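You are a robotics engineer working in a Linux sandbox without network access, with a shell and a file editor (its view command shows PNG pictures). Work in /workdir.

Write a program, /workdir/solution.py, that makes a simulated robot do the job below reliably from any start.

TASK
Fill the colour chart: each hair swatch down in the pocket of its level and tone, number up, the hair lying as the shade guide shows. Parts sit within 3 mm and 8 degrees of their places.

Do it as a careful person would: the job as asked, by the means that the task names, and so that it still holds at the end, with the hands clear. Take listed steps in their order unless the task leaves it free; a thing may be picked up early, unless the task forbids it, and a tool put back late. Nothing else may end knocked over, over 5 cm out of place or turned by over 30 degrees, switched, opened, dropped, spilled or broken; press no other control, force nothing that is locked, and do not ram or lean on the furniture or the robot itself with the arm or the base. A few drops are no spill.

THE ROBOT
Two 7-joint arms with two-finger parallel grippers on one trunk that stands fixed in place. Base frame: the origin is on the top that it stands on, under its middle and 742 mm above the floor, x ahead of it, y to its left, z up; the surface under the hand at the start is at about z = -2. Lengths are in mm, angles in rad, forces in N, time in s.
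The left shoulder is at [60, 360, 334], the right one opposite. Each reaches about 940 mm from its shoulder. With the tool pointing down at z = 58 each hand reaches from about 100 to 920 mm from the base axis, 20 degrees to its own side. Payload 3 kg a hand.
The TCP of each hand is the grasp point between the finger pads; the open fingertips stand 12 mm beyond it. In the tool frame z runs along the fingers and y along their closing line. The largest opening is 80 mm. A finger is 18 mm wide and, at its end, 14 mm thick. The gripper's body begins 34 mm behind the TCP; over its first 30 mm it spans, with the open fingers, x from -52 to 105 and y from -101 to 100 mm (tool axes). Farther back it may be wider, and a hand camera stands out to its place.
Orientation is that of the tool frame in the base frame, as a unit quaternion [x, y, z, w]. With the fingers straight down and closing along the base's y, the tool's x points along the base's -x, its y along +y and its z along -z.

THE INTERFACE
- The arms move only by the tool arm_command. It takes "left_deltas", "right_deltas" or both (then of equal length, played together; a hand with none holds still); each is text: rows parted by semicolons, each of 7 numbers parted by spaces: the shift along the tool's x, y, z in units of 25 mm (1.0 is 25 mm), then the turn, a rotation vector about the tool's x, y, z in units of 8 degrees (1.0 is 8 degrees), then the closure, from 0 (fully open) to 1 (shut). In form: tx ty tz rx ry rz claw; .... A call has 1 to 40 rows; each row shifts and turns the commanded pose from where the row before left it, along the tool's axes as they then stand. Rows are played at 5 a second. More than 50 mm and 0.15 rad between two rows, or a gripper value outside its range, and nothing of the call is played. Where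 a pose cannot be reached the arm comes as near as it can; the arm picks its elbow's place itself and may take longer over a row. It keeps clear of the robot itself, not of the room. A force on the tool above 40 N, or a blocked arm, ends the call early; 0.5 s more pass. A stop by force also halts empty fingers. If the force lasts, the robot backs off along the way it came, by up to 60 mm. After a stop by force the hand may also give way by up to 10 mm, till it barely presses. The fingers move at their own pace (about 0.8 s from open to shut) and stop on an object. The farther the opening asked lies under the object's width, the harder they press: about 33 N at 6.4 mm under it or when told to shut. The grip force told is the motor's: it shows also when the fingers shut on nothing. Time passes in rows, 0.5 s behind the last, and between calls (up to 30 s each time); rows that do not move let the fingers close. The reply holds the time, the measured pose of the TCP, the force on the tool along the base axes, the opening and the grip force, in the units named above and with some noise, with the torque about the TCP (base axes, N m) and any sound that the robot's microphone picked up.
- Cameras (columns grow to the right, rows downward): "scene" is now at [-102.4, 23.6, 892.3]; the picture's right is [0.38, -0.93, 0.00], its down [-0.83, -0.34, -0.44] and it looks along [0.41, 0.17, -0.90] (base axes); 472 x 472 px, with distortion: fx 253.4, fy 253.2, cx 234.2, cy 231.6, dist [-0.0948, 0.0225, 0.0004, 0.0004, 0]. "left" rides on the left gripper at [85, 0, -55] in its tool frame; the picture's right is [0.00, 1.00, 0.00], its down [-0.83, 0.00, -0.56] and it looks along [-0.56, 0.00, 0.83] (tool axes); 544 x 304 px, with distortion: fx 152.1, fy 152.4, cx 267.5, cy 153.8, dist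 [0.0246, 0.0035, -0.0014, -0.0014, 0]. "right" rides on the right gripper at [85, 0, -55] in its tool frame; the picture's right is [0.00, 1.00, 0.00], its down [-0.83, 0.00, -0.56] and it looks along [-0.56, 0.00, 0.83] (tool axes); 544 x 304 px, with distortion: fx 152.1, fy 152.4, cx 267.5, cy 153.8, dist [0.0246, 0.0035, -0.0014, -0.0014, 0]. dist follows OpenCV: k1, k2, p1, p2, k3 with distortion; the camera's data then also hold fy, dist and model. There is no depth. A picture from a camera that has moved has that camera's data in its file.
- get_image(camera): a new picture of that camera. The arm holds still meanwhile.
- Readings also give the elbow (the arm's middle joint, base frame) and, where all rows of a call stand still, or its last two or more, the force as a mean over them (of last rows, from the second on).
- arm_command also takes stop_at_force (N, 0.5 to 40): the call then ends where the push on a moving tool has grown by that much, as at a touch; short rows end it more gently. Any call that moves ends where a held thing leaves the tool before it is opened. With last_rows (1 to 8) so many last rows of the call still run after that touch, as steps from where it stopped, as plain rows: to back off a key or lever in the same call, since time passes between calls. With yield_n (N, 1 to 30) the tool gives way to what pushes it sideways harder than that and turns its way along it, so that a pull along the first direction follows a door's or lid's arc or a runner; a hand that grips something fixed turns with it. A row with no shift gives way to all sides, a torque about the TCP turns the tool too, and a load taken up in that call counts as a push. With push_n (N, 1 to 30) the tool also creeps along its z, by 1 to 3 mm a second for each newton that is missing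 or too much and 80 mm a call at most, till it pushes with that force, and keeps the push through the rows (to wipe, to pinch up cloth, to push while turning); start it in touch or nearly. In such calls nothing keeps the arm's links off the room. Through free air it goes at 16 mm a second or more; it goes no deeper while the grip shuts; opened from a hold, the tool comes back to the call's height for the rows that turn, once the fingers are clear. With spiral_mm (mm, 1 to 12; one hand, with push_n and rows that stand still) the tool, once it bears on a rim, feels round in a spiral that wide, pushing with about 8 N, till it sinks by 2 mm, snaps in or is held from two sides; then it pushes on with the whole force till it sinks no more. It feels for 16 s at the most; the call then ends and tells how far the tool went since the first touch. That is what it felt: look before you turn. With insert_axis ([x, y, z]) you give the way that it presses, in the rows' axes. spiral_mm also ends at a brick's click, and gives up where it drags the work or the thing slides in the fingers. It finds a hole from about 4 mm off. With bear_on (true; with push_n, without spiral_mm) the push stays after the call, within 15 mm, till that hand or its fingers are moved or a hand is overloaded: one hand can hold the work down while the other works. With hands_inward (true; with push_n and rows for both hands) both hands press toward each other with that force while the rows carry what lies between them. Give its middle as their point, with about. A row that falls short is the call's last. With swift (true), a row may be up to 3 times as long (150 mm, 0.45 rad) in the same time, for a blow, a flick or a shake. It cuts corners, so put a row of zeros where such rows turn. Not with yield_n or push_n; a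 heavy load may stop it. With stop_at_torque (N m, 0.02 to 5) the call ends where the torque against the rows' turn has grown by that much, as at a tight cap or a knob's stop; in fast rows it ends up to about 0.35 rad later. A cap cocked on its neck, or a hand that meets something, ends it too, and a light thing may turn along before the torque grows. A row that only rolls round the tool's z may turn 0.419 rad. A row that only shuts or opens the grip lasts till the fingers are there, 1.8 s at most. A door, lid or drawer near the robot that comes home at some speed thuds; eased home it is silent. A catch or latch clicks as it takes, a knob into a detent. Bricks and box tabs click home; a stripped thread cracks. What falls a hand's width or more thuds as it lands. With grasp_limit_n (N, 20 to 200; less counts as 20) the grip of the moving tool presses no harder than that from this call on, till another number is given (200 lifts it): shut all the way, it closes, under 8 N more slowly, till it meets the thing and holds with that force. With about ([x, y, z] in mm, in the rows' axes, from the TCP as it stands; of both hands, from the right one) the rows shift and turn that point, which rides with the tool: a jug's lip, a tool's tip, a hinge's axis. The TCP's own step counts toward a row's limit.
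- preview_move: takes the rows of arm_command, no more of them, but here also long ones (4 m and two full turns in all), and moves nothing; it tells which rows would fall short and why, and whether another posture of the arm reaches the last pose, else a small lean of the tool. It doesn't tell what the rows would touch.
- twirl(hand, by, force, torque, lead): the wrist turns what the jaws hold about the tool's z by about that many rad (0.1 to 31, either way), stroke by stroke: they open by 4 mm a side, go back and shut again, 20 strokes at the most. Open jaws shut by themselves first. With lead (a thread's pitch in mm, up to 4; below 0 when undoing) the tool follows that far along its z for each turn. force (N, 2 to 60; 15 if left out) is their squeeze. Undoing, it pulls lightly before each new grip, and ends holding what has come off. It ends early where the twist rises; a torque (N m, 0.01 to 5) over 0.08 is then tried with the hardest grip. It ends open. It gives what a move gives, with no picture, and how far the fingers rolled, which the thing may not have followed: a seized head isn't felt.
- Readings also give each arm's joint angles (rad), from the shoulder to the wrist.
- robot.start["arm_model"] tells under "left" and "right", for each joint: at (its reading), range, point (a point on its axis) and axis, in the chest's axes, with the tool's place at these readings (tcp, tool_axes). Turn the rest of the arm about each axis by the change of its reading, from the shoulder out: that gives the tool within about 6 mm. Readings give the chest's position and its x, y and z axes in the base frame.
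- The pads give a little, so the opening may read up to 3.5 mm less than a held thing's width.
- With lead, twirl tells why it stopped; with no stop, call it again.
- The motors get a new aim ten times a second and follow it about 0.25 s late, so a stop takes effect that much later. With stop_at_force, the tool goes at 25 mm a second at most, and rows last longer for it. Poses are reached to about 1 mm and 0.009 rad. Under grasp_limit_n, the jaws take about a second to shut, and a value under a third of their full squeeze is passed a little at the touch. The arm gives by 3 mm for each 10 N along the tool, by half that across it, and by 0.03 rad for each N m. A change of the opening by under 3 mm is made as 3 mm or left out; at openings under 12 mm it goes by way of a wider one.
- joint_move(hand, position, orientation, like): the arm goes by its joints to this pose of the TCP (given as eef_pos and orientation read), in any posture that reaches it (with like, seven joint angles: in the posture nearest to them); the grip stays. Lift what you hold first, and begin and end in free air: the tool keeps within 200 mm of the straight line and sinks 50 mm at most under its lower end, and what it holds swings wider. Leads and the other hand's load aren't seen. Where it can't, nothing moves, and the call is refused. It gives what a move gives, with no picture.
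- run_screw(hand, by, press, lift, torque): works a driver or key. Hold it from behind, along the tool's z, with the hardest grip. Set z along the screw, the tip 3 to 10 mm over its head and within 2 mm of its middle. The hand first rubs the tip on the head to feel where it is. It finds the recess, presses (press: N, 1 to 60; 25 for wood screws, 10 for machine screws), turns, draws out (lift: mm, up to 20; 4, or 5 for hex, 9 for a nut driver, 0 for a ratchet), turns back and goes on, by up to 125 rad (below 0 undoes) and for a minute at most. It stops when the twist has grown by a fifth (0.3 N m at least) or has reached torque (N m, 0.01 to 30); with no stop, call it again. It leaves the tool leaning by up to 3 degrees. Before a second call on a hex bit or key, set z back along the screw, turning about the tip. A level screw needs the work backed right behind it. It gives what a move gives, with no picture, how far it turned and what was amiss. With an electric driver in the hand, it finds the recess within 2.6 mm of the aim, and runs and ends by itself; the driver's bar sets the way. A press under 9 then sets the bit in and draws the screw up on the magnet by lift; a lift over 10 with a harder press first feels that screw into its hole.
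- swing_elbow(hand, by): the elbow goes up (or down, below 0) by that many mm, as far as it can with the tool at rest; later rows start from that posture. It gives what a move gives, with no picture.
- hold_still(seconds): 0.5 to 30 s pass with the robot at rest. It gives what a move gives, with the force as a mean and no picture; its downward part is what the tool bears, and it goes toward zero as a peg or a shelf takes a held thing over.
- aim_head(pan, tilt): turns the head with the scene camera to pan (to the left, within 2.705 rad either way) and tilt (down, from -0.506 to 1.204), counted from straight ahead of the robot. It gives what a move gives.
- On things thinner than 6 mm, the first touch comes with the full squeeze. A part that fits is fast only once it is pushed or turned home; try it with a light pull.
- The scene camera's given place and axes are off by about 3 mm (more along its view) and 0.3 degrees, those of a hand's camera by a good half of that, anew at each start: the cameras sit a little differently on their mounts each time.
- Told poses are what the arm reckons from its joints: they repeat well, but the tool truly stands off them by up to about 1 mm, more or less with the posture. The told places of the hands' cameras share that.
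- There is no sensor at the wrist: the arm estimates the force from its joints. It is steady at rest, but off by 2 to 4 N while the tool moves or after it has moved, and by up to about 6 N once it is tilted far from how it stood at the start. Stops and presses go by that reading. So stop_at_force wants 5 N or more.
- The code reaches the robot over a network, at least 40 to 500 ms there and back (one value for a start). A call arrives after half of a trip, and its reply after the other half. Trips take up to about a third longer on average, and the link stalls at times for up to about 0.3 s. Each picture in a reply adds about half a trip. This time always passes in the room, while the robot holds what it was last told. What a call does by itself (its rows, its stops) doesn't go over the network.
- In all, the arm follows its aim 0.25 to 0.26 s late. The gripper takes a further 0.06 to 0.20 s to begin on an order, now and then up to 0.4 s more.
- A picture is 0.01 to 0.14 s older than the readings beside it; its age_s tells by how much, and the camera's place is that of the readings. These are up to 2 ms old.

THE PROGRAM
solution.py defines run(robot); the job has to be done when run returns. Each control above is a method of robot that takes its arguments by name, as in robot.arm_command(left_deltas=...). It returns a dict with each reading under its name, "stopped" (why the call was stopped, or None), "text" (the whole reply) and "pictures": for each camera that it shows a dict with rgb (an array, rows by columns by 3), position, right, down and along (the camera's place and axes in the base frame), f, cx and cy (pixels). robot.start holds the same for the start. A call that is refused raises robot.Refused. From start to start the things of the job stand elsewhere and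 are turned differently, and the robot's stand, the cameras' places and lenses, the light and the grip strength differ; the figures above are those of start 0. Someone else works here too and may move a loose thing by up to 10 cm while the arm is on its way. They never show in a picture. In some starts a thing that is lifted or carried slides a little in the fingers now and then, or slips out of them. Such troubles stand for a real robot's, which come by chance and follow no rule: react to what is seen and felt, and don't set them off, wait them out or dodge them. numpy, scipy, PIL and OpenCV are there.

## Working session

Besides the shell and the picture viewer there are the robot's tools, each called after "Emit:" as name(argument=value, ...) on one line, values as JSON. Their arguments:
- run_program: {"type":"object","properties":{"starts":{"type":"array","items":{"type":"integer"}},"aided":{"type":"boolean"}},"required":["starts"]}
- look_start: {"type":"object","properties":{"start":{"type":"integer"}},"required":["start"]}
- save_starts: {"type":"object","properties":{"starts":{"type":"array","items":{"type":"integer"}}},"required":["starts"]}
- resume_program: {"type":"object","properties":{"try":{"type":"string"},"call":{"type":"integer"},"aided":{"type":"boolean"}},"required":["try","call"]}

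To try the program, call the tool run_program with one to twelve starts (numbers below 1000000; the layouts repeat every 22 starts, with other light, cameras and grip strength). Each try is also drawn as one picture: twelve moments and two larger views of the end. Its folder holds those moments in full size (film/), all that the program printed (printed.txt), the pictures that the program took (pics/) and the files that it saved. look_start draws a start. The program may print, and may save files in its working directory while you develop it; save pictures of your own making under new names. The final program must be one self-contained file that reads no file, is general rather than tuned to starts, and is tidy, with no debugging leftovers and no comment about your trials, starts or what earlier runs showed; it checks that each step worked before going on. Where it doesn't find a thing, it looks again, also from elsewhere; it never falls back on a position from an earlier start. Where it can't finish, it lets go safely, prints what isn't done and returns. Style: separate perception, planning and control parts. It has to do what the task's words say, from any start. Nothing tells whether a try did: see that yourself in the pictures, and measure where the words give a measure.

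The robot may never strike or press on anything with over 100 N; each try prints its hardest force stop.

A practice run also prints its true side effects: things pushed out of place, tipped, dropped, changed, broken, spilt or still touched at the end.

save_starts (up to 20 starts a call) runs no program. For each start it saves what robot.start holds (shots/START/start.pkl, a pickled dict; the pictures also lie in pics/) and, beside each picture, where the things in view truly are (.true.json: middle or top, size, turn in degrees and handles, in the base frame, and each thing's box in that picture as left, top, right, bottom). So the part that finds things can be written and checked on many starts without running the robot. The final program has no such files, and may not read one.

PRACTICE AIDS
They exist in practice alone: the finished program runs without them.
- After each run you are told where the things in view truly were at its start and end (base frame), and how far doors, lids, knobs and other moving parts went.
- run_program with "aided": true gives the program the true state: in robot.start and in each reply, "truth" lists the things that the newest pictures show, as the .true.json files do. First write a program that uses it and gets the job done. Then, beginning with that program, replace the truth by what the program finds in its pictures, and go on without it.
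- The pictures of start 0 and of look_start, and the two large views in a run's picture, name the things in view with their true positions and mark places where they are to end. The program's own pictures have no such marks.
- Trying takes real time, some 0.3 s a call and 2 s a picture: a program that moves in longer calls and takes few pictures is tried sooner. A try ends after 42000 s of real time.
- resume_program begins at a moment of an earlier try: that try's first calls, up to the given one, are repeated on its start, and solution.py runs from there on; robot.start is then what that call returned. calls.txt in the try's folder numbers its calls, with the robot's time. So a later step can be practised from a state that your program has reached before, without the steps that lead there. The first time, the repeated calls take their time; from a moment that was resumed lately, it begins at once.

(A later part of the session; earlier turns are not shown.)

Emit:
run_program(starts=[2310,2311,2312,2313,2314,2315,2316,2317,2318,2319,2320])

```text
start 2310: the program ran to its end; ended at 912 s after 509 calls; force stops 0; side effects: none; picture: runs/029_start2310/film.png
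truly, at the start (base frame, mm): hair swatch middle [267.0, -138.0, 6.0], turned 44.0 degrees; hair swatch middle [124.0, -99.0, 6.0], turned 20.0 degrees; hair swatch middle [272.0, 408.0, 6.0], turned 174.0 degrees; hair swatch middle [93.0, -4.0, 6.0], turned 123.0 degrees; hair swatch middle [387.0, 387.0, 6.0], turned -3.0 degrees; hair swatch middle [194.0, -82.0, 6.0], turned 23.0 degrees; hair swatch middle [39.0, 228.0, 6.0], turned -128.0 degrees; hair swatch middle [485.0, 420.0, 6.0], turned -104.0 degrees; hair swatch middle [556.0, 247.0, 6.0], turned 142.0 degrees; hair swatch middle [458.0, 334.0, 6.0], turned 101.0 degrees; hair swatch middle [252.0, -45.0, 6.0], turned -148.0 degrees; hair swatch middle [630.0, 447.0, 6.0], turned -116.0 degrees; hair swatch middle [128.0, 118.0, 6.0], turned -27.0 degrees; hair swatch middle [396.0, 577.0, 6.0], turned 150.0 degrees; hair swatch middle [184.0, 31.0, 6.0], turned -117.0 degrees; hair swatch middle [697.0, 194.0, 6.0], turned 155.0 degrees
truly, at the end (base frame, mm): hair swatch middle [470.0, 114.0, 16.0], turned -135.0 degrees; hair swatch middle [437.0, 81.0, 16.0], turned -133.0 degrees; hair swatch middle [406.0, 48.0, 16.0], turned -134.0 degrees; hair swatch middle [374.0, 15.0, 16.0], turned -134.0 degrees; hair swatch middle [420.0, 162.0, 16.0], turned -135.0 degrees; hair swatch middle [387.0, 129.0, 16.0], turned -134.0 degrees; hair swatch middle [356.0, 96.0, 16.0], turned -134.0 degrees; hair swatch middle [324.0, 62.0, 16.0], turned -134.0 degrees; hair swatch middle [370.0, 209.0, 16.0], turned -134.0 degrees; hair swatch middle [339.0, 176.0, 16.0], turned -134.0 degrees; hair swatch middle [306.0, 143.0, 16.0], turned -134.0 degrees; hair swatch middle [274.0, 111.0, 16.0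], turned -134.0 degrees; hair swatch middle [321.0, 258.0, 16.0], turned -134.0 degrees; hair swatch middle [289.0, 224.0, 16.0], turned -134.0 degrees; hair swatch middle [256.0, 192.0, 16.0], turned -134.0 degrees; hair swatch middle [224.0, 158.0, 16.0], turned -134.0 degrees
Setback: swatch 6.3 isn't where it was thought to be.
Setback: the arm was stopped on its way.
Setback: the arm was stopped on its way.
All swatches are in their pockets.

start 2311: the program ran to its end; ended at 993 s after 543 calls; force stops 0; side effects: none; picture: runs/029_start2311/film.png
truly, at the start (base frame, mm): hair swatch middle [82.0, -199.0, 4.0], turned -20.0 degrees; hair swatch middle [476.0, -341.0, 4.0], turned 159.0 degrees; hair swatch middle [677.0, 290.0, 4.0], turned 103.0 degrees; hair swatch middle [346.0, -383.0, 4.0], turned -50.0 degrees; hair swatch middle [574.0, -262.0, 4.0], turned 153.0 degrees; hair swatch middle [264.0, -221.0, 4.0], turned 68.0 degrees; hair swatch middle [563.0, 202.0, 4.0], turned 169.0 degrees; hair swatch middle [406.0, 462.0, 4.0], turned 84.0 degrees; hair swatch middle [464.0, 368.0, 4.0], turned -119.0 degrees; hair swatch middle [359.0, -170.0, 4.0], turned -102.0 degrees; hair swatch middle [142.0, 231.0, 4.0], turned -147.0 degrees; hair swatch middle [486.0, -203.0, 4.0], turned 162.0 degrees; hair swatch middle [487.0, 271.0, 4.0], turned 106.0 degrees; hair swatch middle [203.0, -126.0, 4.0], turned -32.0 degrees; hair swatch middle [395.0, 249.0, 4.0], turned 110.0 degrees; shade guide middle [696.0, -6.0, 128.0], turned -100.0 degrees
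truly, at the end (base frame, mm): hair swatch middle [502.0, 77.0, 14.0], turned -101.0 degrees; hair swatch middle [494.0, 32.0, 14.0], turned -100.0 degrees; hair swatch middle [485.0, -14.0, 14.0], turned -100.0 degrees; hair swatch middle [478.0, -59.0, 14.0], turned -101.0 degrees; hair swatch middle [435.0, 90.0, 14.0], turned -101.0 degrees; hair swatch middle [426.0, 45.0, 14.0], turned -101.0 degrees; hair swatch middle [418.0, -1.0, 14.0], turned -100.0 degrees; hair swatch middle [410.0, -46.0, 14.0], turned -100.0 degrees; hair swatch middle [366.0, 102.0, 14.0], turned -100.0 degrees; hair swatch middle [358.0, 56.0, 14.0], turned -100.0 degrees; hair swatch middle [350.0, 12.0, 14.0], turned -100.0 degrees; hair swatch middle [342.0, -34.0, 14.0], turned -101.0 degrees; hair swatch middle [299.0, 115.0, 14.0], turned -101.0 degrees; hair swatch middle [290.0, 69.0, 14.0], turned -101.0 degrees; hair swatch middle [282.0, 23.0, 14.0], turned -101.0 degrees; hair swatch middle [273.0, -21.0, 14.0], turned -100.0 degrees
Setback: the arm was stopped on its way.
All swatches are in their pockets.

start 2312: the program ran to its end; ended at 737 s after 443 calls; force stops 0; side effects: none; picture: runs/029_start2312/film.png
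truly, at the start (base frame, mm): hair swatch middle [295.0, -269.0, 8.0], turned 77.0 degrees; hair swatch middle [112.0, -211.0, 8.0], turned -12.0 degrees; hair swatch middle [356.0, 333.0, 8.0], turned 78.0 degrees; hair swatch middle [430.0, -184.0, 8.0], turned -148.0 degrees; hair swatch middle [517.0, 187.0, 8.0], turned -98.0 degrees; hair swatch middle [171.0, -126.0, 8.0], turned -59.0 degrees; hair swatch middle [508.0, -171.0, 8.0], turned 114.0 degrees; hair swatch middle [218.0, 177.0, 8.0], turned -32.0 degrees; hair swatch middle [588.0, 199.0, 8.0], turned -171.0 degrees; hair swatch middle [366.0, 224.0, 8.0], turned -31.0 degrees; hair swatch middle [507.0, -280.0, 8.0], turned 145.0 degrees; hair swatch middle [503.0, 410.0, 8.0], turned -178.0 degrees; hair swatch middle [341.0, -204.0, 8.0], turned 106.0 degrees; hair swatch middle [521.0, 335.0, 8.0], turned 66.0 degrees; hair swatch middle [385.0, -355.0, 8.0], turned 138.0 degrees; hair swatch middle [346.0, 420.0, 8.0], turned 83.0 degrees
truly, at the end (base frame, mm): hair swatch middle [506.0, 53.0, 18.0], turned -100.0 degrees; hair swatch middle [498.0, 8.0, 18.0], turned -100.0 degrees; hair swatch middle [490.0, -37.0, 18.0], turned -100.0 degrees; hair swatch middle [482.0, -82.0, 18.0], turned -100.0 degrees; hair swatch middle [438.0, 66.0, 18.0], turned -100.0 degrees; hair swatch middle [430.0, 20.0, 18.0], turned -100.0 degrees; hair swatch middle [422.0, -25.0, 18.0], turned -100.0 degrees; hair swatch middle [414.0, -71.0, 18.0], turned -100.0 degrees; hair swatch middle [370.0, 77.0, 18.0], turned -100.0 degrees; hair swatch middle [362.0, 32.0, 18.0], turned -99.0 degrees; hair swatch middle [354.0, -14.0, 18.0], turned -100.0 degrees; hair swatch middle [346.0, -59.0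, 18.0], turned -99.0 degrees; hair swatch middle [301.0, 89.0, 18.0], turned -100.0 degrees; hair swatch middle [293.0, 44.0, 18.0], turned -100.0 degrees; hair swatch middle [285.0, -2.0, 18.0], turned -100.0 degrees; hair swatch middle [278.0, -46.0, 18.0], turned -100.0 degrees
Setback: the arm was stopped on its way.
Setback: swatch 4.4 has slipped.
All swatches are in their pockets.

start 2313: the program ran to its end; ended at 715 s after 464 calls; force stops 0; side effects: none; picture: runs/029_start2313/film.png
truly, at the start (base frame, mm): hair swatch middle [249.0, -299.0, 4.0], turned -73.0 degrees; hair swatch middle [519.0, -182.0, 4.0], turned 148.0 degrees; hair swatch middle [294.0, 261.0, 4.0], turned -15.0 degrees; hair swatch middle [405.0, -241.0, 4.0], turned -160.0 degrees; hair swatch middle [164.0, 143.0, 4.0], turned -10.0 degrees; hair swatch middle [415.0, -377.0, 4.0], turned 8.0 degrees; hair swatch middle [412.0, 222.0, 4.0], turned 109.0 degrees; hair swatch middle [235.0, 166.0, 4.0], turned 177.0 degrees; hair swatch middle [386.0, 337.0, 4.0], turned -112.0 degrees; hair swatch middle [491.0, -298.0, 4.0], turned -70.0 degrees; hair swatch middle [116.0, 224.0, 4.0], turned -172.0 degrees; hair swatch middle [310.0, -229.0, 4.0], turned 26.0 degrees; hair swatch middle [484.0, 256.0, 4.0], turned 108.0 degrees; hair swatch middle [328.0, -423.0, 4.0], turned -29.0 degrees; hair swatch middle [258.0, 373.0, 4.0], turned -23.0 degrees; shade guide middle [670.0, 15.0, 128.0], turned -84.0 degrees
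truly, at the end (base frame, mm): hair swatch middle [456.0, 46.0, 14.0], turned -83.0 degrees; hair swatch middle [461.0, 0.0, 14.0], turned -83.0 degrees; hair swatch middle [467.0, -45.0, 14.0], turned -84.0 degrees; hair swatch middle [472.0, -91.0, 14.0], turned -83.0 degrees; hair swatch middle [387.0, 37.0, 14.0], turned -83.0 degrees; hair swatch middle [393.0, -8.0, 14.0], turned -83.0 degrees; hair swatch middle [399.0, -54.0, 14.0], turned -83.0 degrees; hair swatch middle [403.0, -100.0, 14.0], turned -83.0 degrees; hair swatch middle [319.0, 29.0, 14.0], turned -83.0 degrees; hair swatch middle [325.0, -16.0, 14.0], turned -83.0 degrees; hair swatch middle [329.0, -62.0, 14.0], turned -83.0 degrees; hair swatch middle [335.0, -108.0, 14.0], turned -83.0 degrees; hair swatch middle [250.0, 21.0, 14.0], turned -83.0 degrees; hair swatch middle [256.0, -24.0, 14.0], turned -83.0 degrees; hair swatch middle [261.0, -70.0, 14.0], turned -83.0 degrees; hair swatch middle [266.0, -116.0, 14.0], turned -83.0 degrees
Setback: the arm was stopped on its way.
All swatches are in their pockets.

start 2314: the program ran to its end; ended at 707 s after 437 calls; force stops 0; side effects: none; picture: runs/029_start2314/film.png
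truly, at the start (base frame, mm): hair swatch middle [519.0, -273.0, 9.0], turned 116.0 degrees; hair swatch middle [444.0, -196.0, 9.0], turned -47.0 degrees; hair swatch middle [401.0, 339.0, 9.0], turned 28.0 degrees; hair swatch middle [339.0, -255.0, 9.0], turned -1.0 degrees; hair swatch middle [439.0, 241.0, 9.0], turned 58.0 degrees; hair swatch middle [415.0, -291.0, 9.0], turned 32.0 degrees; hair swatch middle [145.0, -14.0, 9.0], turned 63.0 degrees; hair swatch middle [169.0, 113.0, 9.0], turned 19.0 degrees; hair swatch middle [260.0, 292.0, 9.0], turned -52.0 degrees; hair swatch middle [552.0, 147.0, 9.0], turned 84.0 degrees; hair swatch middle [151.0, -93.0, 9.0], turned -55.0 degrees; hair swatch middle [524.0, 233.0, 9.0], turned -66.0 degrees; hair swatch middle [235.0, -221.0, 9.0], turned 145.0 degrees; hair swatch middle [254.0, 168.0, 9.0], turned -128.0 degrees; hair swatch middle [297.0, -416.0, 9.0], turned -166.0 degrees; hair swatch middle [588.0, 299.0, 9.0], turned 72.0 degrees
truly, at the end (base frame, mm): hair swatch middle [483.0, 42.0, 19.0], turned -92.0 degrees; hair swatch middle [481.0, -4.0, 19.0], turned -91.0 degrees; hair swatch middle [480.0, -50.0, 19.0], turned -92.0 degrees; hair swatch middle [479.0, -96.0, 19.0], turned -91.0 degrees; hair swatch middle [414.0, 44.0, 19.0], turned -91.0 degrees; hair swatch middle [413.0, -2.0, 19.0], turned -92.0 degrees; hair swatch middle [412.0, -49.0, 19.0], turned -92.0 degrees; hair swatch middle [410.0, -94.0, 19.0], turned -93.0 degrees; hair swatch middle [344.0, 46.0, 19.0], turned -92.0 degrees; hair swatch middle [344.0, -1.0, 19.0], turned -91.0 degrees; hair swatch middle [342.0, -47.0, 19.0], turned -92.0 degrees; hair swatch middle [341.0, -93.0, 19.0], turned -91.0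 degrees; hair swatch middle [275.0, 47.0, 19.0], turned -91.0 degrees; hair swatch middle [274.0, 1.0, 19.0], turned -92.0 degrees; hair swatch middle [273.0, -44.0, 19.0], turned -92.0 degrees; hair swatch middle [272.0, -91.0, 19.0], turned -91.0 degrees
Setback: swatch 6.1 isn't where it was thought to be.
All swatches are in their pockets.

start 2315: the program ran to its end; ended at 822 s after 466 calls; force stops 0; side effects: none; picture: runs/029_start2315/film.png
truly, at the start (base frame, mm): hair swatch middle [316.0, -262.0, 1.0], turned 48.0 degrees; hair swatch middle [166.0, -193.0, 1.0], turned -89.0 degrees; hair swatch middle [577.0, 292.0, 1.0], turned -164.0 degrees; hair swatch middle [510.0, -148.0, 1.0], turned 179.0 degrees; hair swatch middle [370.0, 248.0, 1.0], turned 13.0 degrees; hair swatch middle [423.0, -218.0, 1.0], turned 159.0 degrees; hair swatch middle [486.0, -237.0, 1.0], turned -144.0 degrees; hair swatch middle [447.0, 260.0, 1.0], turned 163.0 degrees; hair swatch middle [439.0, 387.0, 1.0], turned -25.0 degrees; hair swatch middle [274.0, 291.0, 1.0], turned 67.0 degrees; hair swatch middle [294.0, -159.0, 1.0], turned 83.0 degrees; hair swatch middle [306.0, 429.0, 1.0], turned 172.0 degrees; hair swatch middle [407.0, -324.0, 1.0], turned -171.0 degrees; hair swatch middle [531.0, 206.0, 1.0], turned -161.0 degrees; hair swatch middle [231.0, -272.0, 1.0], turned -158.0 degrees; hair swatch middle [214.0, 206.0, 1.0], turned -42.0 degrees
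truly, at the end (base frame, mm): hair swatch middle [491.0, 61.0, 11.0], turned -94.0 degrees; hair swatch middle [488.0, 16.0, 11.0], turned -94.0 degrees; hair swatch middle [484.0, -31.0, 11.0], turned -94.0 degrees; hair swatch middle [481.0, -76.0, 11.0], turned -95.0 degrees; hair swatch middle [422.0, 67.0, 11.0], turned -94.0 degrees; hair swatch middle [419.0, 21.0, 11.0], turned -94.0 degrees; hair swatch middle [416.0, -25.0, 11.0], turned -95.0 degrees; hair swatch middle [412.0, -71.0, 11.0], turned -94.0 degrees; hair swatch middle [354.0, 73.0, 11.0], turned -95.0 degrees; hair swatch middle [350.0, 27.0, 11.0], turned -95.0 degrees; hair swatch middle [346.0, -20.0, 11.0], turned -94.0 degrees; hair swatch middle [343.0, -66.0, 11.0], turned -94.0 degrees; hair swatch middle [285.0, 77.0, 11.0], turned -94.0 degrees; hair swatch middle [281.0, 31.0, 11.0], turned -95.0 degrees; hair swatch middle [278.0, -14.0, 11.0], turned -95.0 degrees; hair swatch middle [274.0, -61.0, 11.0], turned -94.0 degrees
All swatches are in their pockets.

start 2316: the program ran to its end; ended at 945 s after 510 calls; force stops 0; side effects: none; picture: runs/029_start2316/film.png
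truly, at the start (base frame, mm): hair swatch middle [498.0, -284.0, 8.0], turned -120.0 degrees; hair swatch middle [407.0, -300.0, 8.0], turned 176.0 degrees; hair swatch middle [301.0, 141.0, 8.0], turned -119.0 degrees; hair swatch middle [492.0, -514.0, 8.0], turned 102.0 degrees; hair swatch middle [179.0, 266.0, 8.0], turned 134.0 degrees; hair swatch middle [471.0, -375.0, 8.0], turned -63.0 degrees; hair swatch middle [460.0, -436.0, 8.0], turned 126.0 degrees; hair swatch middle [371.0, 325.0, 8.0], turned -27.0 degrees; hair swatch middle [111.0, -26.0, 8.0], turned -166.0 degrees; hair swatch middle [238.0, 107.0, 8.0], turned 28.0 degrees; hair swatch middle [518.0, 33.0, 8.0], turned -152.0 degrees; hair swatch middle [228.0, 201.0, 8.0], turned 176.0 degrees; hair swatch middle [574.0, -244.0, 8.0], turned -179.0 degrees; hair swatch middle [376.0, 166.0, 8.0], turned -148.0 degrees; hair swatch middle [216.0, -329.0, 8.0], turned 65.0 degrees; hair swatch middle [226.0, 347.0, 8.0], turned -153.0 degrees
truly, at the end (base frame, mm): hair swatch middle [466.0, -4.0, 18.0], turned -75.0 degrees; hair swatch middle [478.0, -48.0, 18.0], turned -75.0 degrees; hair swatch middle [489.0, -92.0, 18.0], turned -76.0 degrees; hair swatch middle [500.0, -136.0, 18.0], turned -76.0 degrees; hair swatch middle [398.0, -20.0, 18.0], turned -75.0 degrees; hair swatch middle [410.0, -65.0, 18.0], turned -76.0 degrees; hair swatch middle [422.0, -109.0, 18.0], turned -76.0 degrees; hair swatch middle [434.0, -154.0, 18.0], turned -76.0 degrees; hair swatch middle [332.0, -38.0, 18.0], turned -76.0 degrees; hair swatch middle [343.0, -82.0, 18.0], turned -76.0 degrees; hair swatch middle [356.0, -127.0, 18.0], turned -76.0 degrees; hair swatch middle [367.0, -172.0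, 18.0], turned -76.0 degrees; hair swatch middle [265.0, -56.0, 18.0], turned -75.0 degrees; hair swatch middle [277.0, -100.0, 18.0], turned -75.0 degrees; hair swatch middle [289.0, -144.0, 18.0], turned -76.0 degrees; hair swatch middle [300.0, -189.0, 18.0], turned -76.0 degrees
All swatches are in their pockets.

start 2317: the program ran to its end; ended at 867 s after 481 calls; force stops 0; side effects: none; picture: runs/029_start2317/film.png
truly, at the start (base frame, mm): hair swatch middle [318.0, -65.0, 1.0], turned -84.0 degrees; hair swatch middle [150.0, 167.0, 1.0], turned 170.0 degrees; hair swatch middle [462.0, 350.0, 1.0], turned 57.0 degrees; hair swatch middle [405.0, -63.0, 1.0], turned -93.0 degrees; hair swatch middle [159.0, 237.0, 1.0], turned 68.0 degrees; hair swatch middle [397.0, -193.0, 1.0], turned -2.0 degrees; hair swatch middle [148.0, -210.0, 1.0], turned -137.0 degrees; hair swatch middle [274.0, 518.0, 1.0], turned 34.0 degrees; hair swatch middle [403.0, 568.0, 1.0], turned 106.0 degrees; hair swatch middle [391.0, 496.0, 1.0], turned -92.0 degrees; hair swatch middle [504.0, -82.0, 1.0], turned 170.0 degrees; hair swatch middle [563.0, 294.0, 1.0], turned 133.0 degrees; hair swatch middle [487.0, -163.0, 1.0], turned -121.0 degrees; hair swatch middle [510.0, 495.0, 1.0], turned -144.0 degrees; hair swatch middle [58.0, 74.0, 1.0], turned -76.0 degrees; hair swatch middle [257.0, 344.0, 1.0], turned 135.0 degrees
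truly, at the end (base frame, mm): hair swatch middle [507.0, 158.0, 11.0], turned -98.0 degrees; hair swatch middle [500.0, 112.0, 11.0], turned -99.0 degrees; hair swatch middle [493.0, 68.0, 11.0], turned -98.0 degrees; hair swatch middle [486.0, 22.0, 11.0], turned -99.0 degrees; hair swatch middle [438.0, 169.0, 11.0], turned -99.0 degrees; hair swatch middle [431.0, 122.0, 11.0], turned -98.0 degrees; hair swatch middle [425.0, 78.0, 11.0], turned -98.0 degrees; hair swatch middle [418.0, 31.0, 11.0], turned -98.0 degrees; hair swatch middle [370.0, 178.0, 11.0], turned -98.0 degrees; hair swatch middle [363.0, 133.0, 11.0], turned -98.0 degrees; hair swatch middle [357.0, 87.0, 11.0], turned -98.0 degrees; hair swatch middle [350.0, 42.0, 11.0], turned -99.0 degrees; hair swatch middle [301.0, 189.0, 11.0], turned -98.0 degrees; hair swatch middle [295.0, 143.0, 11.0], turned -98.0 degrees; hair swatch middle [288.0, 98.0, 11.0], turned -98.0 degrees; hair swatch middle [281.0, 53.0, 11.0], turned -99.0 degrees
All swatches are in their pockets.

start 2318: the program ran to its end; ended at 855 s after 463 calls; force stops 0; side effects: none; picture: runs/029_start2318/film.png
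truly, at the start (base frame, mm): hair swatch middle [524.0, -328.0, 4.0], turned -23.0 degrees; hair swatch middle [236.0, -209.0, 4.0], turned -107.0 degrees; hair swatch middle [271.0, 295.0, 4.0], turned -167.0 degrees; hair swatch middle [536.0, -121.0, 4.0], turned -3.0 degrees; hair swatch middle [463.0, 373.0, 4.0], turned 135.0 degrees; hair swatch middle [482.0, -205.0, 4.0], turned -50.0 degrees; hair swatch middle [341.0, -235.0, 4.0], turned -154.0 degrees; hair swatch middle [85.0, 187.0, 4.0], turned -42.0 degrees; hair swatch middle [405.0, 262.0, 4.0], turned -1.0 degrees; hair swatch middle [187.0, 184.0, 4.0], turned 120.0 degrees; hair swatch middle [342.0, -422.0, 4.0], turned 148.0 degrees; hair swatch middle [118.0, 26.0, 4.0], turned -30.0 degrees; hair swatch middle [400.0, -291.0, 4.0], turned -12.0 degrees; hair swatch middle [489.0, 183.0, 4.0], turned 40.0 degrees; hair swatch middle [156.0, -203.0, 4.0], turned -155.0 degrees; hair swatch middle [329.0, 164.0, 4.0], turned 18.0 degrees
truly, at the end (base frame, mm): hair swatch middle [470.0, 28.0, 14.0], turned -91.0 degrees; hair swatch middle [469.0, -19.0, 14.0], turned -91.0 degrees; hair swatch middle [468.0, -64.0, 14.0], turned -92.0 degrees; hair swatch middle [467.0, -111.0, 14.0], turned -91.0 degrees; hair swatch middle [400.0, 29.0, 14.0], turned -91.0 degrees; hair swatch middle [399.0, -17.0, 14.0], turned -91.0 degrees; hair swatch middle [398.0, -63.0, 14.0], turned -91.0 degrees; hair swatch middle [398.0, -109.0, 14.0], turned -91.0 degrees; hair swatch middle [331.0, 30.0, 14.0], turned -91.0 degrees; hair swatch middle [330.0, -15.0, 14.0], turned -91.0 degrees; hair swatch middle [329.0, -62.0, 14.0], turned -91.0 degrees; hair swatch middle [329.0, -108.0, 14.0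], turned -91.0 degrees; hair swatch middle [262.0, 32.0, 14.0], turned -91.0 degrees; hair swatch middle [261.0, -14.0, 14.0], turned -91.0 degrees; hair swatch middle [261.0, -60.0, 14.0], turned -91.0 degrees; hair swatch middle [260.0, -107.0, 14.0], turned -91.0 degrees
All swatches are in their pockets.

start 2319: the program ran to its end; ended at 861 s after 465 calls; force stops 0; side effects: none; picture: runs/029_start2319/film.png
truly, at the start (base frame, mm): hair swatch middle [468.0, -237.0, 4.0], turned 141.0 degrees; hair swatch middle [320.0, -448.0, 4.0], turned -96.0 degrees; hair swatch middle [522.0, -126.0, 4.0], turned -8.0 degrees; hair swatch middle [234.0, -273.0, 4.0], turned -12.0 degrees; hair swatch middle [311.0, 134.0, 4.0], turned 136.0 degrees; hair swatch middle [106.0, -135.0, 4.0], turned -7.0 degrees; hair swatch middle [415.0, -374.0, 4.0], turned -35.0 degrees; hair swatch middle [498.0, 237.0, 4.0], turned -85.0 degrees; hair swatch middle [430.0, 291.0, 4.0], turned 108.0 degrees; hair swatch middle [500.0, 159.0, 4.0], turned 167.0 degrees; hair swatch middle [162.0, -261.0, 4.0], turned 126.0 degrees; hair swatch middle [247.0, 289.0, 4.0], turned 172.0 degrees; hair swatch middle [317.0, -329.0, 4.0], turned -5.0 degrees; hair swatch middle [329.0, 214.0, 4.0], turned -128.0 degrees; hair swatch middle [342.0, -254.0, 4.0], turned 20.0 degrees; hair swatch middle [134.0, 160.0, 4.0], turned 173.0 degrees
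truly, at the end (base frame, mm): hair swatch middle [459.0, -14.0, 14.0], turned -91.0 degrees; hair swatch middle [458.0, -60.0, 14.0], turned -91.0 degrees; hair swatch middle [458.0, -106.0, 14.0], turned -91.0 degrees; hair swatch middle [457.0, -152.0, 14.0], turned -90.0 degrees; hair swatch middle [390.0, -13.0, 14.0], turned -91.0 degrees; hair swatch middle [390.0, -58.0, 14.0], turned -91.0 degrees; hair swatch middle [388.0, -104.0, 14.0], turned -92.0 degrees; hair swatch middle [388.0, -151.0, 14.0], turned -91.0 degrees; hair swatch middle [321.0, -11.0, 14.0], turned -91.0 degrees; hair swatch middle [321.0, -57.0, 14.0], turned -91.0 degrees; hair swatch middle [320.0, -103.0, 14.0], turned -91.0 degrees; hair swatch middle [319.0, -149.0, 14.0], turned -91.0 degrees; hair swatch middle [252.0, -11.0, 14.0], turned -90.0 degrees; hair swatch middle [251.0, -57.0, 14.0], turned -91.0 degrees; hair swatch middle [251.0, -103.0, 14.0], turned -91.0 degrees; hair swatch middle [250.0, -149.0, 14.0], turned -91.0 degrees
Setback: there is no clear way.
All swatches are in their pockets.

start 2320: the program ran to its end; ended at 689 s after 423 calls; force stops 0; side effects: none; picture: runs/029_start2320/film.png
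truly, at the start (base frame, mm): hair swatch middle [510.0, -102.0, 9.0], turned -9.0 degrees; hair swatch middle [430.0, -321.0, 9.0], turned 130.0 degrees; hair swatch middle [359.0, 236.0, 9.0], turned -46.0 degrees; hair swatch middle [395.0, -401.0, 9.0], turned 94.0 degrees; hair swatch middle [453.0, 280.0, 9.0], turned -1.0 degrees; hair swatch middle [219.0, -267.0, 9.0], turned 158.0 degrees; hair swatch middle [477.0, -183.0, 9.0], turned 72.0 degrees; hair swatch middle [355.0, 306.0, 9.0], turned 110.0 degrees; hair swatch middle [516.0, 172.0, 9.0], turned -90.0 degrees; hair swatch middle [141.0, -2.0, 9.0], turned 15.0 degrees; hair swatch middle [349.0, -187.0, 9.0], turned -30.0 degrees; hair swatch middle [60.0, 153.0, 9.0], turned -81.0 degrees; hair swatch middle [329.0, -318.0, 9.0], turned -48.0 degrees; hair swatch middle [397.0, 378.0, 9.0], turned -93.0 degrees; hair swatch middle [265.0, -173.0, 9.0], turned 135.0 degrees; hair swatch middle [283.0, 351.0, 9.0], turned 139.0 degrees
truly, at the end (base frame, mm): hair swatch middle [463.0, 54.0, 19.0], turned -96.0 degrees; hair swatch middle [459.0, 7.0, 19.0], turned -95.0 degrees; hair swatch middle [454.0, -38.0, 19.0], turned -95.0 degrees; hair swatch middle [450.0, -84.0, 19.0], turned -95.0 degrees; hair swatch middle [394.0, 60.0, 19.0], turned -95.0 degrees; hair swatch middle [389.0, 14.0, 19.0], turned -95.0 degrees; hair swatch middle [385.0, -32.0, 19.0], turned -95.0 degrees; hair swatch middle [381.0, -78.0, 19.0], turned -95.0 degrees; hair swatch middle [326.0, 66.0, 19.0], turned -95.0 degrees; hair swatch middle [321.0, 19.0, 19.0], turned -95.0 degrees; hair swatch middle [317.0, -26.0, 19.0], turned -96.0 degrees; hair swatch middle [312.0, -72.0, 19.0], turned -95.0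 degrees; hair swatch middle [257.0, 72.0, 19.0], turned -96.0 degrees; hair swatch middle [253.0, 26.0, 19.0], turned -95.0 degrees; hair swatch middle [248.0, -20.0, 19.0], turned -95.0 degrees; hair swatch middle [244.0, -65.0, 19.0], turned -95.0 degrees
Setback: there is no clear way.
All swatches are in their pockets.
```

```bash
cd /workdir; md5sum solution.py
```

```text
1f81558288599d29b4b688e645687d68  solution.py
```

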